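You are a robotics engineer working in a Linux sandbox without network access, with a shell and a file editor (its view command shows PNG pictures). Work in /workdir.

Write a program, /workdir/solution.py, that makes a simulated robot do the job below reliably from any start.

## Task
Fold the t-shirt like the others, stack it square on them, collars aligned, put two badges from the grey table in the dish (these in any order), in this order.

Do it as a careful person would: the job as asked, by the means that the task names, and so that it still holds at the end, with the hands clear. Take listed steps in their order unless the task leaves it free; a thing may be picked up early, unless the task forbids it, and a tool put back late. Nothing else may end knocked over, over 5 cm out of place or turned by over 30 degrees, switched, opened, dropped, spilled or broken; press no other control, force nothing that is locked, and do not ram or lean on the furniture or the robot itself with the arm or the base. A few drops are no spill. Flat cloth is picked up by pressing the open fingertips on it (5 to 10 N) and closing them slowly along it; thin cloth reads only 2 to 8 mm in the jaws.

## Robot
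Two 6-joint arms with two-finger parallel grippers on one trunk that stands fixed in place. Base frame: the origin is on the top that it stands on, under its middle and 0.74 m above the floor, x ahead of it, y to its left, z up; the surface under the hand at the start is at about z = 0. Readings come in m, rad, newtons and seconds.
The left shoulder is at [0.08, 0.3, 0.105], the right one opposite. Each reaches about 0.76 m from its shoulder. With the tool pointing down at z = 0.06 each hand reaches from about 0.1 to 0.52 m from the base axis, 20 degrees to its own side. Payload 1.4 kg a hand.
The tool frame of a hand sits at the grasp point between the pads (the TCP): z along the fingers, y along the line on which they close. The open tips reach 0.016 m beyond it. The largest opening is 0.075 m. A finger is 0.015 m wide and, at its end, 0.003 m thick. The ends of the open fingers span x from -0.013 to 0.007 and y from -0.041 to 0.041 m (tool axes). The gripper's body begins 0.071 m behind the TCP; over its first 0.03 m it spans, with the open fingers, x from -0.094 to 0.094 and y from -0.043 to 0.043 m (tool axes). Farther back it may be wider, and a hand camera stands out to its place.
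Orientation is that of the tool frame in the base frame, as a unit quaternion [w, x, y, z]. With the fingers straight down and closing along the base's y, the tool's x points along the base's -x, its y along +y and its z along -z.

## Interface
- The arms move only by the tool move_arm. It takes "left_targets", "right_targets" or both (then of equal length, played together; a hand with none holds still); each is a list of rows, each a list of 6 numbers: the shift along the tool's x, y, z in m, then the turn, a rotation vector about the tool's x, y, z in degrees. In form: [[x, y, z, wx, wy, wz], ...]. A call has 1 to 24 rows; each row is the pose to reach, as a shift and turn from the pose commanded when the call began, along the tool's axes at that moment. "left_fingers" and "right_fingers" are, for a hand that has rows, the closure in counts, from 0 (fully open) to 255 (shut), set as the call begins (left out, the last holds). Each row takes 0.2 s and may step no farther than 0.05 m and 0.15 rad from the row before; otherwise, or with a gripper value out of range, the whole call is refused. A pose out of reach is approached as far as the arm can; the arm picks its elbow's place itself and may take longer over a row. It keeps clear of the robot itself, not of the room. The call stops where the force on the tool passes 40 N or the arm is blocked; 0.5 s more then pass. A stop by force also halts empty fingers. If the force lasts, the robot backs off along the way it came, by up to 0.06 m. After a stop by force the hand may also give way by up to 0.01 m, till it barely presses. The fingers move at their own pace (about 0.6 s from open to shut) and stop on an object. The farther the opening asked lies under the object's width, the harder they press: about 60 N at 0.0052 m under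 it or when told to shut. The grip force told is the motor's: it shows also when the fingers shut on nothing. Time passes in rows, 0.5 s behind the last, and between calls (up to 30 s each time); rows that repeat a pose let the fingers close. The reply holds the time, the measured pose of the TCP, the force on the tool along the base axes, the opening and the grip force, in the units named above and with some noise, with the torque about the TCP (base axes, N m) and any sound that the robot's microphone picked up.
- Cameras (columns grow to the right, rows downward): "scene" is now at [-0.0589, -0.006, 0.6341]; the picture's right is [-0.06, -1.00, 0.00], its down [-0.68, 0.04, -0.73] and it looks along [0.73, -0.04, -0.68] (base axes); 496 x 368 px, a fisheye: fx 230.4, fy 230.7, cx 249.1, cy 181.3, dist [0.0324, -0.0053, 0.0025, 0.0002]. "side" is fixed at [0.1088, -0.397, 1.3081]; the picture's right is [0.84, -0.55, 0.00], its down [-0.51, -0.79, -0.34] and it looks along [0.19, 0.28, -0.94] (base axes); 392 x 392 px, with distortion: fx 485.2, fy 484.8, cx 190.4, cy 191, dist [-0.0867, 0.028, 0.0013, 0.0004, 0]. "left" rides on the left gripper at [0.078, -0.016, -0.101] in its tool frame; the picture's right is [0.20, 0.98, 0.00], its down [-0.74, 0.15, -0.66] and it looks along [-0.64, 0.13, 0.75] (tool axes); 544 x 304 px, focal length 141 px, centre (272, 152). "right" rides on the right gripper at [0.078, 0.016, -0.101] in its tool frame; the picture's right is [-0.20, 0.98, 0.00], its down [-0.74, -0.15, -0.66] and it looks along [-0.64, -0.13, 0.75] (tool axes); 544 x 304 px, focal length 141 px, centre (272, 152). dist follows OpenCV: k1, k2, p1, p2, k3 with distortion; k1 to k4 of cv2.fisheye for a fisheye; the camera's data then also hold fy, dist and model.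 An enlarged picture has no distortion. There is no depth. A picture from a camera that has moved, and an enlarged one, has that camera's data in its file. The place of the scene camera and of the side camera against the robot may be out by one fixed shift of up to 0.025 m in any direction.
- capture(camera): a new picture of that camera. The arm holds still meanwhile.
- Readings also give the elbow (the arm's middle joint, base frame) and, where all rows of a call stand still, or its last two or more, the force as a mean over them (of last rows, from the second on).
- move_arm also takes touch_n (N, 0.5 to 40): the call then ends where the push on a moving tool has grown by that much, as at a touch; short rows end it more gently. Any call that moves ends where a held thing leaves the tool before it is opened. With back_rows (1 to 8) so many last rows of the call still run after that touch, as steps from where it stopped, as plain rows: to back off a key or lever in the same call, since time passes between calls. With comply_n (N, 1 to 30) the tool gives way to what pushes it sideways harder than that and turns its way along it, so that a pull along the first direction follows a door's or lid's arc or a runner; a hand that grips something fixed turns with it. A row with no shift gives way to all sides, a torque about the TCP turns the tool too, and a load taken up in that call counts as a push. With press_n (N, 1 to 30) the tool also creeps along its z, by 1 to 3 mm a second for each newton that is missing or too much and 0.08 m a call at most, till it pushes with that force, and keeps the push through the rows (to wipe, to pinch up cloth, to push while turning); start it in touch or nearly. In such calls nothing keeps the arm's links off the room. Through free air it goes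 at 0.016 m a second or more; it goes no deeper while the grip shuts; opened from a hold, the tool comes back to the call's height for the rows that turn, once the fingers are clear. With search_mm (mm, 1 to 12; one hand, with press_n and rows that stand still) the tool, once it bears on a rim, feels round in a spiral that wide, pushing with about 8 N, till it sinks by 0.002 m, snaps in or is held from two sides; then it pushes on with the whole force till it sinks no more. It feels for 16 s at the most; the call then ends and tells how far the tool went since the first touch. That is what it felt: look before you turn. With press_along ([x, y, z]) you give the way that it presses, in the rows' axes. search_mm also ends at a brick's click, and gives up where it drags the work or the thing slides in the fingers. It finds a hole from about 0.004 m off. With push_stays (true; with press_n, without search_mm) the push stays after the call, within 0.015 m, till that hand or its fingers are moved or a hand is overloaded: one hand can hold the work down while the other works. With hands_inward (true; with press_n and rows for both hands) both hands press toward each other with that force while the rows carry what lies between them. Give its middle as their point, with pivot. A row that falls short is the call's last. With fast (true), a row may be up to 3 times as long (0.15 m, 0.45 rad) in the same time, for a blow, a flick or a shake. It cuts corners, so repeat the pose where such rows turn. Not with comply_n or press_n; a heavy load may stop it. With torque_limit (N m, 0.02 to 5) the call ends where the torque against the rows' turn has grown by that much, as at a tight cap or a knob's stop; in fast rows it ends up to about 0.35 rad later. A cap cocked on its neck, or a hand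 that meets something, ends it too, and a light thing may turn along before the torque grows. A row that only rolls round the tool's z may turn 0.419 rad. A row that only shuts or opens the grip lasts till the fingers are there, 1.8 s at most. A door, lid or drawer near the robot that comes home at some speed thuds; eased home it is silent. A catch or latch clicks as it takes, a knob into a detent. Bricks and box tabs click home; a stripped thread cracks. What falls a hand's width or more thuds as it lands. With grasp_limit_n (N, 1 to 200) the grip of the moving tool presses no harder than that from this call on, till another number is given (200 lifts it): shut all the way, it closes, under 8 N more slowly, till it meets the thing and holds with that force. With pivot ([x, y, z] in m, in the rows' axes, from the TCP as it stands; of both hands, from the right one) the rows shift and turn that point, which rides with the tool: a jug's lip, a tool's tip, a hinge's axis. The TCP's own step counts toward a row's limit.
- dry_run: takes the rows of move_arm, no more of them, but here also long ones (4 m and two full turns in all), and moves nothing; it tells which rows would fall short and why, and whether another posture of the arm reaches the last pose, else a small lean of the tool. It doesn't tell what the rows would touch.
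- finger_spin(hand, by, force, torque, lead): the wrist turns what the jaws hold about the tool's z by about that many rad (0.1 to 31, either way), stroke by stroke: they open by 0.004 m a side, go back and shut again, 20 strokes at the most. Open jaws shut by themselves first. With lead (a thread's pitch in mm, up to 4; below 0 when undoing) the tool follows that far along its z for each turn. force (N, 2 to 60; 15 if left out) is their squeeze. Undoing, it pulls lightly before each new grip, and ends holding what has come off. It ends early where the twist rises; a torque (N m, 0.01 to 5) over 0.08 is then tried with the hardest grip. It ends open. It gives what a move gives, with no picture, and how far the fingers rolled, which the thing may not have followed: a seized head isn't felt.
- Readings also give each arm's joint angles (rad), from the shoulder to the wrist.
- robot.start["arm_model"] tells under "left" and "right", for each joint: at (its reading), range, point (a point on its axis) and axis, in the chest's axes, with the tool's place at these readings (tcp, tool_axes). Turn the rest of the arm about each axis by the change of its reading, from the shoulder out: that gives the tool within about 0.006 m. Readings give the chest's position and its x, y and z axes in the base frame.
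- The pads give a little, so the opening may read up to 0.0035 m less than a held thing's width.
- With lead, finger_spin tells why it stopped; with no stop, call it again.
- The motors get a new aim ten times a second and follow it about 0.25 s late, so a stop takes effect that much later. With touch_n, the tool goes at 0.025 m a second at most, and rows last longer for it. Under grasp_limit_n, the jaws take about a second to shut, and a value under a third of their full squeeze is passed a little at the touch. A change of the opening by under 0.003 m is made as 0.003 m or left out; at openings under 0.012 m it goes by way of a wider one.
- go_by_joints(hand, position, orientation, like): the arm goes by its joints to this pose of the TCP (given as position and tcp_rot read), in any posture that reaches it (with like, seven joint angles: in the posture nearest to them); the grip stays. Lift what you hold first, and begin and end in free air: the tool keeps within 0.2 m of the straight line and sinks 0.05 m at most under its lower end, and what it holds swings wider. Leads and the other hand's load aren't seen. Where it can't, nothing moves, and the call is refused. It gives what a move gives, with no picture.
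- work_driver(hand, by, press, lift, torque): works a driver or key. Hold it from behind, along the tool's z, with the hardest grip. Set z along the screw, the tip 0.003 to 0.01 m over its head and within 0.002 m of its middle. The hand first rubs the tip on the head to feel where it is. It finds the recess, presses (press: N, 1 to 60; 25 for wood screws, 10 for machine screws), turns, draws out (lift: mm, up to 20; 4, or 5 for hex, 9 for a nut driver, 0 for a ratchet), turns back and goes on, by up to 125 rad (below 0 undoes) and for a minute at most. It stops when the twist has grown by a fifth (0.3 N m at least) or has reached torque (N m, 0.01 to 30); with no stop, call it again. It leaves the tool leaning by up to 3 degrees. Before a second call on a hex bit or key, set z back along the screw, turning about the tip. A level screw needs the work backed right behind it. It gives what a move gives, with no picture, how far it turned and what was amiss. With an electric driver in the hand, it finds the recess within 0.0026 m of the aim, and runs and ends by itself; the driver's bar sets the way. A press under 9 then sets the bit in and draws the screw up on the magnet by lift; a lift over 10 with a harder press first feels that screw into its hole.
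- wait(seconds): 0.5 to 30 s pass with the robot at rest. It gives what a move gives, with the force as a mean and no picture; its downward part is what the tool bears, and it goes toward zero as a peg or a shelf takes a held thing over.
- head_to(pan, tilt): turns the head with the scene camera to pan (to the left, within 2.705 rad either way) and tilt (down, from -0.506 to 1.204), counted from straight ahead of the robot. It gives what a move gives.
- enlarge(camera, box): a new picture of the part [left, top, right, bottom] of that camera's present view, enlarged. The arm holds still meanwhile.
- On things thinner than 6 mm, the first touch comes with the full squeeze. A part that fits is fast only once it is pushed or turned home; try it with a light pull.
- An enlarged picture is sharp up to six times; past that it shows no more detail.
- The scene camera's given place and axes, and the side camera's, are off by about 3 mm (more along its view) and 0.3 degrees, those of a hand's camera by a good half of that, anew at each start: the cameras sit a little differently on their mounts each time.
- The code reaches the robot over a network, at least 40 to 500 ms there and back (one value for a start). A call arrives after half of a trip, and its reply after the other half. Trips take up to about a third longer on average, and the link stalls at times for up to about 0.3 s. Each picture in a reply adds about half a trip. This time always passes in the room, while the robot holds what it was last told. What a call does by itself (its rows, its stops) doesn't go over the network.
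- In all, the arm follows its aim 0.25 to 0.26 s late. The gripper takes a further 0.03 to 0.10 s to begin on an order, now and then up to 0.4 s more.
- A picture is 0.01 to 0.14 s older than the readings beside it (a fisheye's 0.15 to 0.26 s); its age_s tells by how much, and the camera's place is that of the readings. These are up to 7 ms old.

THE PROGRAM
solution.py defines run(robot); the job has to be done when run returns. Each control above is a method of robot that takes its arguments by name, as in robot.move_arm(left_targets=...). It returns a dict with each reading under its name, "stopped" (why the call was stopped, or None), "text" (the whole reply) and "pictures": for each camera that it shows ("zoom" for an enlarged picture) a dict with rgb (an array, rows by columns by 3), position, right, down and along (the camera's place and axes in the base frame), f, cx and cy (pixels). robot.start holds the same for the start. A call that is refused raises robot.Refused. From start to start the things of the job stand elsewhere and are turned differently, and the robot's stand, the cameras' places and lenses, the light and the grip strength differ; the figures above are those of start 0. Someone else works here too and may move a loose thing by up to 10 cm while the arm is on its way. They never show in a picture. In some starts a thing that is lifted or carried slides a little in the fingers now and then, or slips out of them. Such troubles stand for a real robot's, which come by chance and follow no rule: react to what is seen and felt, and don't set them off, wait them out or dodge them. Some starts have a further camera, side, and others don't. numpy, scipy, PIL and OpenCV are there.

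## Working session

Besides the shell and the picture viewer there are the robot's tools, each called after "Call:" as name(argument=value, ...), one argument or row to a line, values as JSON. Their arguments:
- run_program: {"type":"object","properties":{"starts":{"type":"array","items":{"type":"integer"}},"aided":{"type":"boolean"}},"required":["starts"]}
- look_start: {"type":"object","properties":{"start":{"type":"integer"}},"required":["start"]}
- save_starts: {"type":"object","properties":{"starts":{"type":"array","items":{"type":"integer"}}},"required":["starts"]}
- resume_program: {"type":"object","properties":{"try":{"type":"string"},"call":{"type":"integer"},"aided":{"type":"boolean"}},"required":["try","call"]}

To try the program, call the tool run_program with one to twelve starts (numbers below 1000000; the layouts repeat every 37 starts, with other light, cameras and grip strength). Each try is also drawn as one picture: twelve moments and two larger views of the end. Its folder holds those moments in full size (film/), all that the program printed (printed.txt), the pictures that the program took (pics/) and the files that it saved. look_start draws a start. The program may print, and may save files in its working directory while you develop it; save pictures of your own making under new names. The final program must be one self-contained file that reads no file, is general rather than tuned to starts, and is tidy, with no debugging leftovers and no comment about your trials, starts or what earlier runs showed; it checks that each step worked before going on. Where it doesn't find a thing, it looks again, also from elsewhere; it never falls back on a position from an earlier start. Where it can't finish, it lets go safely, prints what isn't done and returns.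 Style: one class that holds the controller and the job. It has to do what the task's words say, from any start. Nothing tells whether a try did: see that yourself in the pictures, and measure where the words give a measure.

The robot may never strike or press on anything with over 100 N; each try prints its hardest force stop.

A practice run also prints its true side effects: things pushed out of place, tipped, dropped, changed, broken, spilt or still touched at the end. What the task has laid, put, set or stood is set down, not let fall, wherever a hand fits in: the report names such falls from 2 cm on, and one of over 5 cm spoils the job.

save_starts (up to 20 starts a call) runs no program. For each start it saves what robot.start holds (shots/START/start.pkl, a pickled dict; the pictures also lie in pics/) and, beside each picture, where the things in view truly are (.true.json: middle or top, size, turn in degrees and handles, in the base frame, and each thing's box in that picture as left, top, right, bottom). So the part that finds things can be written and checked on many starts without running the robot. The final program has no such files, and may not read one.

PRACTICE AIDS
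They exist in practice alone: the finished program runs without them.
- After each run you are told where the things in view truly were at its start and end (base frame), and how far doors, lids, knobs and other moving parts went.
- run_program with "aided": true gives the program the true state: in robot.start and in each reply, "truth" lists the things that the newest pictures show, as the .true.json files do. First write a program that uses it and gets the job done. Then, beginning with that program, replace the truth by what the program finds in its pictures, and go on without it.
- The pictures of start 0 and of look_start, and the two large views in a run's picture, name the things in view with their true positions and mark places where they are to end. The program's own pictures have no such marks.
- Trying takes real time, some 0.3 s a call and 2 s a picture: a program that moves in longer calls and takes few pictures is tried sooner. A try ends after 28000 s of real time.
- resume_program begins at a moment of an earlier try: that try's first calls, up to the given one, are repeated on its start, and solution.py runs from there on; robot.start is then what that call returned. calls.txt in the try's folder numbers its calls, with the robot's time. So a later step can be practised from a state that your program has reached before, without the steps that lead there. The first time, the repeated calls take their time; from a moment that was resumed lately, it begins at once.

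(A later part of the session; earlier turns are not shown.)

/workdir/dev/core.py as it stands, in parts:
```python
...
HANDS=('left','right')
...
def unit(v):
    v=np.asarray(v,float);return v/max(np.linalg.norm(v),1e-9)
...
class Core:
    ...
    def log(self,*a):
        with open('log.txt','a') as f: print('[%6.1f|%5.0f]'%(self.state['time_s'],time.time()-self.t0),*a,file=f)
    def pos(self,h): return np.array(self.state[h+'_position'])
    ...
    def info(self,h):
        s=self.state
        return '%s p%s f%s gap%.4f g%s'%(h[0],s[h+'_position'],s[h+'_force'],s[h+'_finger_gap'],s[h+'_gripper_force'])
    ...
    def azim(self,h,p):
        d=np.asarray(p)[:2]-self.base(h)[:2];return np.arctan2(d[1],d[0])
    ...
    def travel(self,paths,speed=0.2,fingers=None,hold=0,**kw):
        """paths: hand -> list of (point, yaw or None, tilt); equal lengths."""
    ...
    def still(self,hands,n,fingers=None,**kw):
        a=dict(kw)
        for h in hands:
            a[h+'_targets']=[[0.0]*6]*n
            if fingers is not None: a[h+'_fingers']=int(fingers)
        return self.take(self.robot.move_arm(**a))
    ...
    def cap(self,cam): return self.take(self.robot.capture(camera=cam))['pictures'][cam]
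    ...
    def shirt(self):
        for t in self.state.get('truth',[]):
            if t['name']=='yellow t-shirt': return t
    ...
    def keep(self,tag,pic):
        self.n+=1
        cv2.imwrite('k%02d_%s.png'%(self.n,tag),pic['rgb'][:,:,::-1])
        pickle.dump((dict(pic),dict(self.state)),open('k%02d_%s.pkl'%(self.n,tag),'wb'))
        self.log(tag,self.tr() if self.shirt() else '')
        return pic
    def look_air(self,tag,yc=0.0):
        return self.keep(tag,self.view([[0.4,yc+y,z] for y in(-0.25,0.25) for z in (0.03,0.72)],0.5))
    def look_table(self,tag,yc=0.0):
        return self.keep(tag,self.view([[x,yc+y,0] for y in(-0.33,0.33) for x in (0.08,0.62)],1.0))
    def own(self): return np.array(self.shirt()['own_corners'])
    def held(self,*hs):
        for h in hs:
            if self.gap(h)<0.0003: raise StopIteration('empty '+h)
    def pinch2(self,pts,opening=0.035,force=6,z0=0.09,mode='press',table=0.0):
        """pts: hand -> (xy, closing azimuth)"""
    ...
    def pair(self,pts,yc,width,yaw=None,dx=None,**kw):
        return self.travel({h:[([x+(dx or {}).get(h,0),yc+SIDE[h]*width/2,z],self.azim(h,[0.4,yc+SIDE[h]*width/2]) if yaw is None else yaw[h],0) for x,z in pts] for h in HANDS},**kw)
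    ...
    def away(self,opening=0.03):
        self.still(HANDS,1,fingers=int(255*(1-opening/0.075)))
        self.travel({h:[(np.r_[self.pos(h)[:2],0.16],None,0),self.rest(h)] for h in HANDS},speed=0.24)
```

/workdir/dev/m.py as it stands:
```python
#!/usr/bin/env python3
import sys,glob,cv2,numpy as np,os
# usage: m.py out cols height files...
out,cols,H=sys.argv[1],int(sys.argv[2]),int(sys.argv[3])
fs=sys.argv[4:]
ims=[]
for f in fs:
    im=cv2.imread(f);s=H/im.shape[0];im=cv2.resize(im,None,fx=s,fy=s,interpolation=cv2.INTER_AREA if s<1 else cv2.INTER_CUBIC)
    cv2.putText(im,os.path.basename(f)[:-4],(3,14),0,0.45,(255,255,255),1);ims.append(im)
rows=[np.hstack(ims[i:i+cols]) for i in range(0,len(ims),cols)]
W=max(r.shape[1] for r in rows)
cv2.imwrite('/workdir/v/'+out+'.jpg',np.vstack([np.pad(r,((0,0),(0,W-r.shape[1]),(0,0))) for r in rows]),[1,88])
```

View /workdir/v/a.jpg

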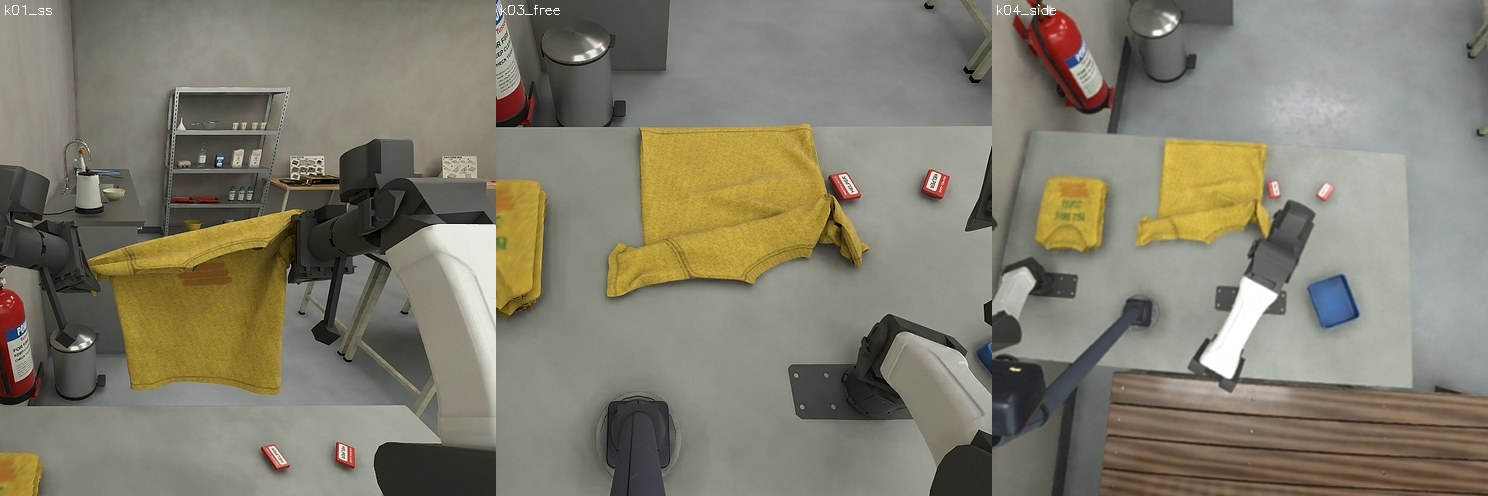

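```bash
cd /workdir; cat > dev/e6.py <<'EOF'
def side_pinch(c,S,H,inward,hs):
    """hs = (hand for the sleeve, hand for the hem)"""
    e=unit((S-H)[:2]);n=np.array([-e[1],e[0]]);n*=np.sign(n@inward)
    s=S[:2]+0.025*n-0.03*e;h=H[:2]+0.022*n+0.025*e
    c.pinch2({hs[0]:(s,c.azim(hs[0],s)+np.pi/2),hs[1]:(h,c.azim(hs[1],h)+np.pi/2)},opening=0.04)
    c.keep('L',c.cap('left'));c.keep('R',c.cap('right'))
    c.held('left','right')
    return np.linalg.norm(c.pos('left')-c.pos('right'))
def job(c):
    yc=-0.13
    o=c.own() if c.shirt() else None
    c.still(['right'],1,fingers=120)
    c.travel({'right':[(c.pos('right')+[0,0,0.1],None,0),([0.3,-0.3,0.16],None,0)],'left':[(c.pos('left')+[0.03,0.02,0.08],None,0),([0.30,0.17,0.12],None,0)]})
    c.look_table('s',yc);o=c.own()
    h=o[0][:2]+[-0.024,-0.022]
    c.pinch2({'right':(h,c.azim('right',h)+np.pi/2)},opening=0.04)
    c.keep('R',c.cap('right'));c.held('left','right')
    W=0.30
    c.travel({h:[(c.pos(h)+[0,0,0.12],None,0)] for h in HANDS})
    c.pair([(0.42,0.45)],yc,W,hold=2);c.log(W,c.info('left'),c.info('right'));c.look_air('side',yc)
    c.pair([(0.54,0.42),(0.50,0.33),(0.23,0.08),(0.15,0.035)],yc,W,dx={'left':-0.03,'right':0.03});c.look_table('laid',yc)
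    c.away();c.look_table('free',yc);c.keep('side',c.cap('side'))
    o=c.own()
    W=side_pinch(c,o[2],o[1],np.array([-1.0,0]),('left','right'))
    c.pair([(0.44,0.15),(0.42,0.45)],yc,W,hold=2);c.log(W,c.info('left'),c.info('right'));c.look_air('side',yc)
    c.pair([(0.54,0.42),(0.50,0.33),(0.23,0.08),(0.15,0.035)],yc,W,dx={'left':-0.03,'right':0.03});c.look_table('laid',yc)
    c.away();c.look_table('free',yc);c.keep('side',c.cap('side'))
def run(robot):
    c=Core(robot)
    try: job(c)
    except StopIteration as e: c.log('gave up',e)
EOF
cat dev/core.py dev/e6.py > solution.py
```

```text
(no output)
```

Call:
resume_program(
  try="runs/009_start34",
  call=31,
  aided=true,
)

```text
start 34: the program ran to its end; ended at 112 s after 39 calls; force stops 0; side effects: none; picture: runs/011_start34/film.png
truly, at the start (base frame, m): yellow t-shirt middle [0.311, -0.186, 0.022], its own corners (two of the hem, then the upper outer ends) [[0.364, -0.17, 0.003], [0.306, -0.191, 0.002], [0.287, -0.12, 0.001], [0.338, -0.306, 0.002]], the middle of its top edge [0.26, -0.214, 0.002], 22% lying open; badge middle [0.397, -0.503, 0.008], turned 148.0 degrees; badge dish top [0.072, -0.529, 0.004], turned 22.0 degrees; badge middle [0.393, -0.348, 0.008], turned 13.0 degrees; dish middle [0.072, -0.529, 0.015], turned 22.0 degrees; folded yellow t-shirt middle [0.264, 0.234, 0.052], turned 90.0 degrees; folded yellow t-shirt middle [0.256, 0.229, 0.031], turned 91.0 degrees; folded yellow t-shirt middle [0.264, 0.237, 0.01], turned 89.0 degrees; fire extinguisher middle [0.801, 0.359, 0.07], turned 0.0 degrees
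truly, at the end (base frame, m): yellow t-shirt middle [0.281, -0.102, 0.009], its own corners (two of the hem, then the upper outer ends) [[0.34, -0.323, 0.002], [0.212, -0.244, 0.011], [0.149, -0.014, 0.008], [0.526, -0.066, 0.001]], the middle of its top edge [0.315, 0.065, 0.008], 73% lying open; badge middle [0.397, -0.503, 0.008], turned 148.0 degrees; badge dish top [0.072, -0.529, 0.004], turned 22.0 degrees; badge middle [0.393, -0.348, 0.008], turned 13.0 degrees; folded yellow t-shirt middle [0.264, 0.234, 0.052], turned 90.0 degrees; folded yellow t-shirt middle [0.256, 0.229, 0.031], turned 91.0 degrees; folded yellow t-shirt middle [0.264, 0.237, 0.01], turned 89.0 degrees; dish middle [0.072, -0.529, 0.015], turned 22.0 degrees
```

```bash
cd /workdir; cut -c1-260 runs/011_start34/log.txt; dev/m.py a 4 400 runs/011_start34/k*.png
```

```text
[  53.0|   17] s own [[0.57, 0.079, 0.0], [0.439, -0.206, 0.013], [0.199, -0.135, 0.009], [0.294, 0.168, 0.113]] neck [0.243, 0.055, 0.002] open 0.64
[  59.0|   47] pressed r p[0.5555, 0.0633, 0.017] f[-5.3, -3.6, 1.1] gap0.0394 g0.1
[  64.8|   76] pinched r p[0.568, 0.0714, 0.0018] f[-0.3, -0.4, 2.3] gap0.0017 g58.8
[  64.8|   77] R own [[0.577, 0.072, -0.037], [0.452, -0.191, 0.011], [0.215, -0.122, 0.009], [0.295, 0.168, 0.114]] neck [0.253, 0.069, 0.002] open 0.62
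[  64.8|   77] UNREACHABLE left [0.302 0.172 0.24 ] 0.62
[  71.0|  106] 0.3 l p[0.4196, 0.0201, 0.4491] f[1.1, -2.6, 2.7] gap0.0040 g14.4 r p[0.4169, -0.2812, 0.4539] f[-2.3, 2.1, -4.8] gap0.0017 g58.4
[  72.4|  116] side own [[0.437, -0.298, 0.435], [0.466, -0.299, 0.162], [0.401, -0.013, 0.044], [0.421, 0.018, 0.433]] neck [0.474, 0.003, 0.273] open 0.16
[  80.0|  150] laid own [[0.216, -0.298, 0.02], [0.451, -0.295, 0.002], [0.502, -0.024, 0.003], [0.117, 0.035, 0.025]] neck [0.327, 0.04, 0.004] open 0.71
[  81.1|  155] UNREACHABLE left [0.146 0.191 0.19 ] -0.2
[  81.1|  155] UNREACHABLE left [0.152 0.233 0.198] -0.07
[  81.1|  155] UNREACHABLE left [0.158 0.275 0.205] 0.05
[  81.1|  155] UNREACHABLE left [0.164 0.318 0.212] 0.18
[  83.6|  161] stopped: stopped in row 10 (left hand): the arm was blocked (forearm on something outside); the commanded pose is now the measured one
[  83.6|  162] free own [[0.212, -0.303, 0.007], [0.451, -0.295, 0.002], [0.502, -0.024, 0.003], [0.13, 0.034, 0.001]] neck [0.329, 0.04, 0.003] open 0.72
[  83.6|  162] side own [[0.212, -0.303, 0.007], [0.451, -0.295, 0.002], [0.502, -0.024, 0.003], [0.13, 0.034, 0.001]] neck [0.329, 0.04, 0.003] open 0.72
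[  89.4|  173] pressed l p[0.4751, -0.0528, 0.0215] f[-3.2, 2.4, 8.3] gap0.0398 g0.1 r p[0.4309, -0.2653, 0.0174] f[6.1, 0.2, 9.2] gap0.0397 g0.0
[  95.1|  197] pinched l p[0.4789, -0.0538, 0.0214] f[-6.0, 5.5, 7.8] gap0.0041 g21.5 r p[0.4305, -0.2643, 0.0174] f[-0.8, -0.5, 7.5] gap0.0030 g59.0
[  95.1|  198] L own [[0.211, -0.304, 0.006], [0.443, -0.284, 0.002], [0.498, -0.034, 0.001], [0.135, 0.032, 0.002]] neck [0.331, 0.04, 0.002] open 0.69
[  95.1|  199] R own [[0.211, -0.304, 0.006], [0.443, -0.284, 0.002], [0.498, -0.034, 0.001], [0.135, 0.032, 0.002]] neck [0.331, 0.04, 0.002] open 0.69
[  99.1|  214] 0.21602965074267 l p[0.424, -0.0218, 0.4392] f[0.0, -0.3, -2.1] gap0.0040 g21.4 r p[0.4181, -0.2373, 0.4425] f[1.5, 0.9, 3.8] gap0.0029 g58.6
[ 100.4|  220] side own [[0.45, -0.265, 0.226], [0.452, -0.241, 0.45], [0.456, -0.046, 0.422], [0.391, -0.157, 0.016]] neck [0.429, 0.013, 0.181] open 0.17
[ 108.0|  252] laid own [[0.34, -0.323, 0.002], [0.207, -0.251, 0.013], [0.142, -0.016, 0.005], [0.526, -0.066, 0.001]] neck [0.314, 0.064, 0.009] open 0.72
[ 109.1|  257] UNREACHABLE left [0.148 0.188 0.193] -0.17
[ 109.1|  257] UNREACHABLE left [0.154 0.231 0.2  ] -0.05
[ 109.1|  257] UNREACHABLE left [0.159 0.274 0.207] 0.06
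[ 109.1|  257] UNREACHABLE left [0.165 0.317 0.213] 0.18
[ 111.8|  262] stopped: stopped in row 11 (left hand): the arm was blocked (forearm on something outside); the commanded pose is now the measured one
[ 111.8|  264] free own [[0.34, -0.323, 0.002], [0.212, -0.244, 0.011], [0.149, -0.014, 0.008], [0.526, -0.066, 0.001]] neck [0.315, 0.065, 0.008] open 0.73
[ 111.8|  264] side own [[0.34, -0.323, 0.002], [0.212, -0.244, 0.011], [0.149, -0.014, 0.008], [0.526, -0.066, 0.001]] neck [0.315, 0.065, 0.008] open 0.73
```

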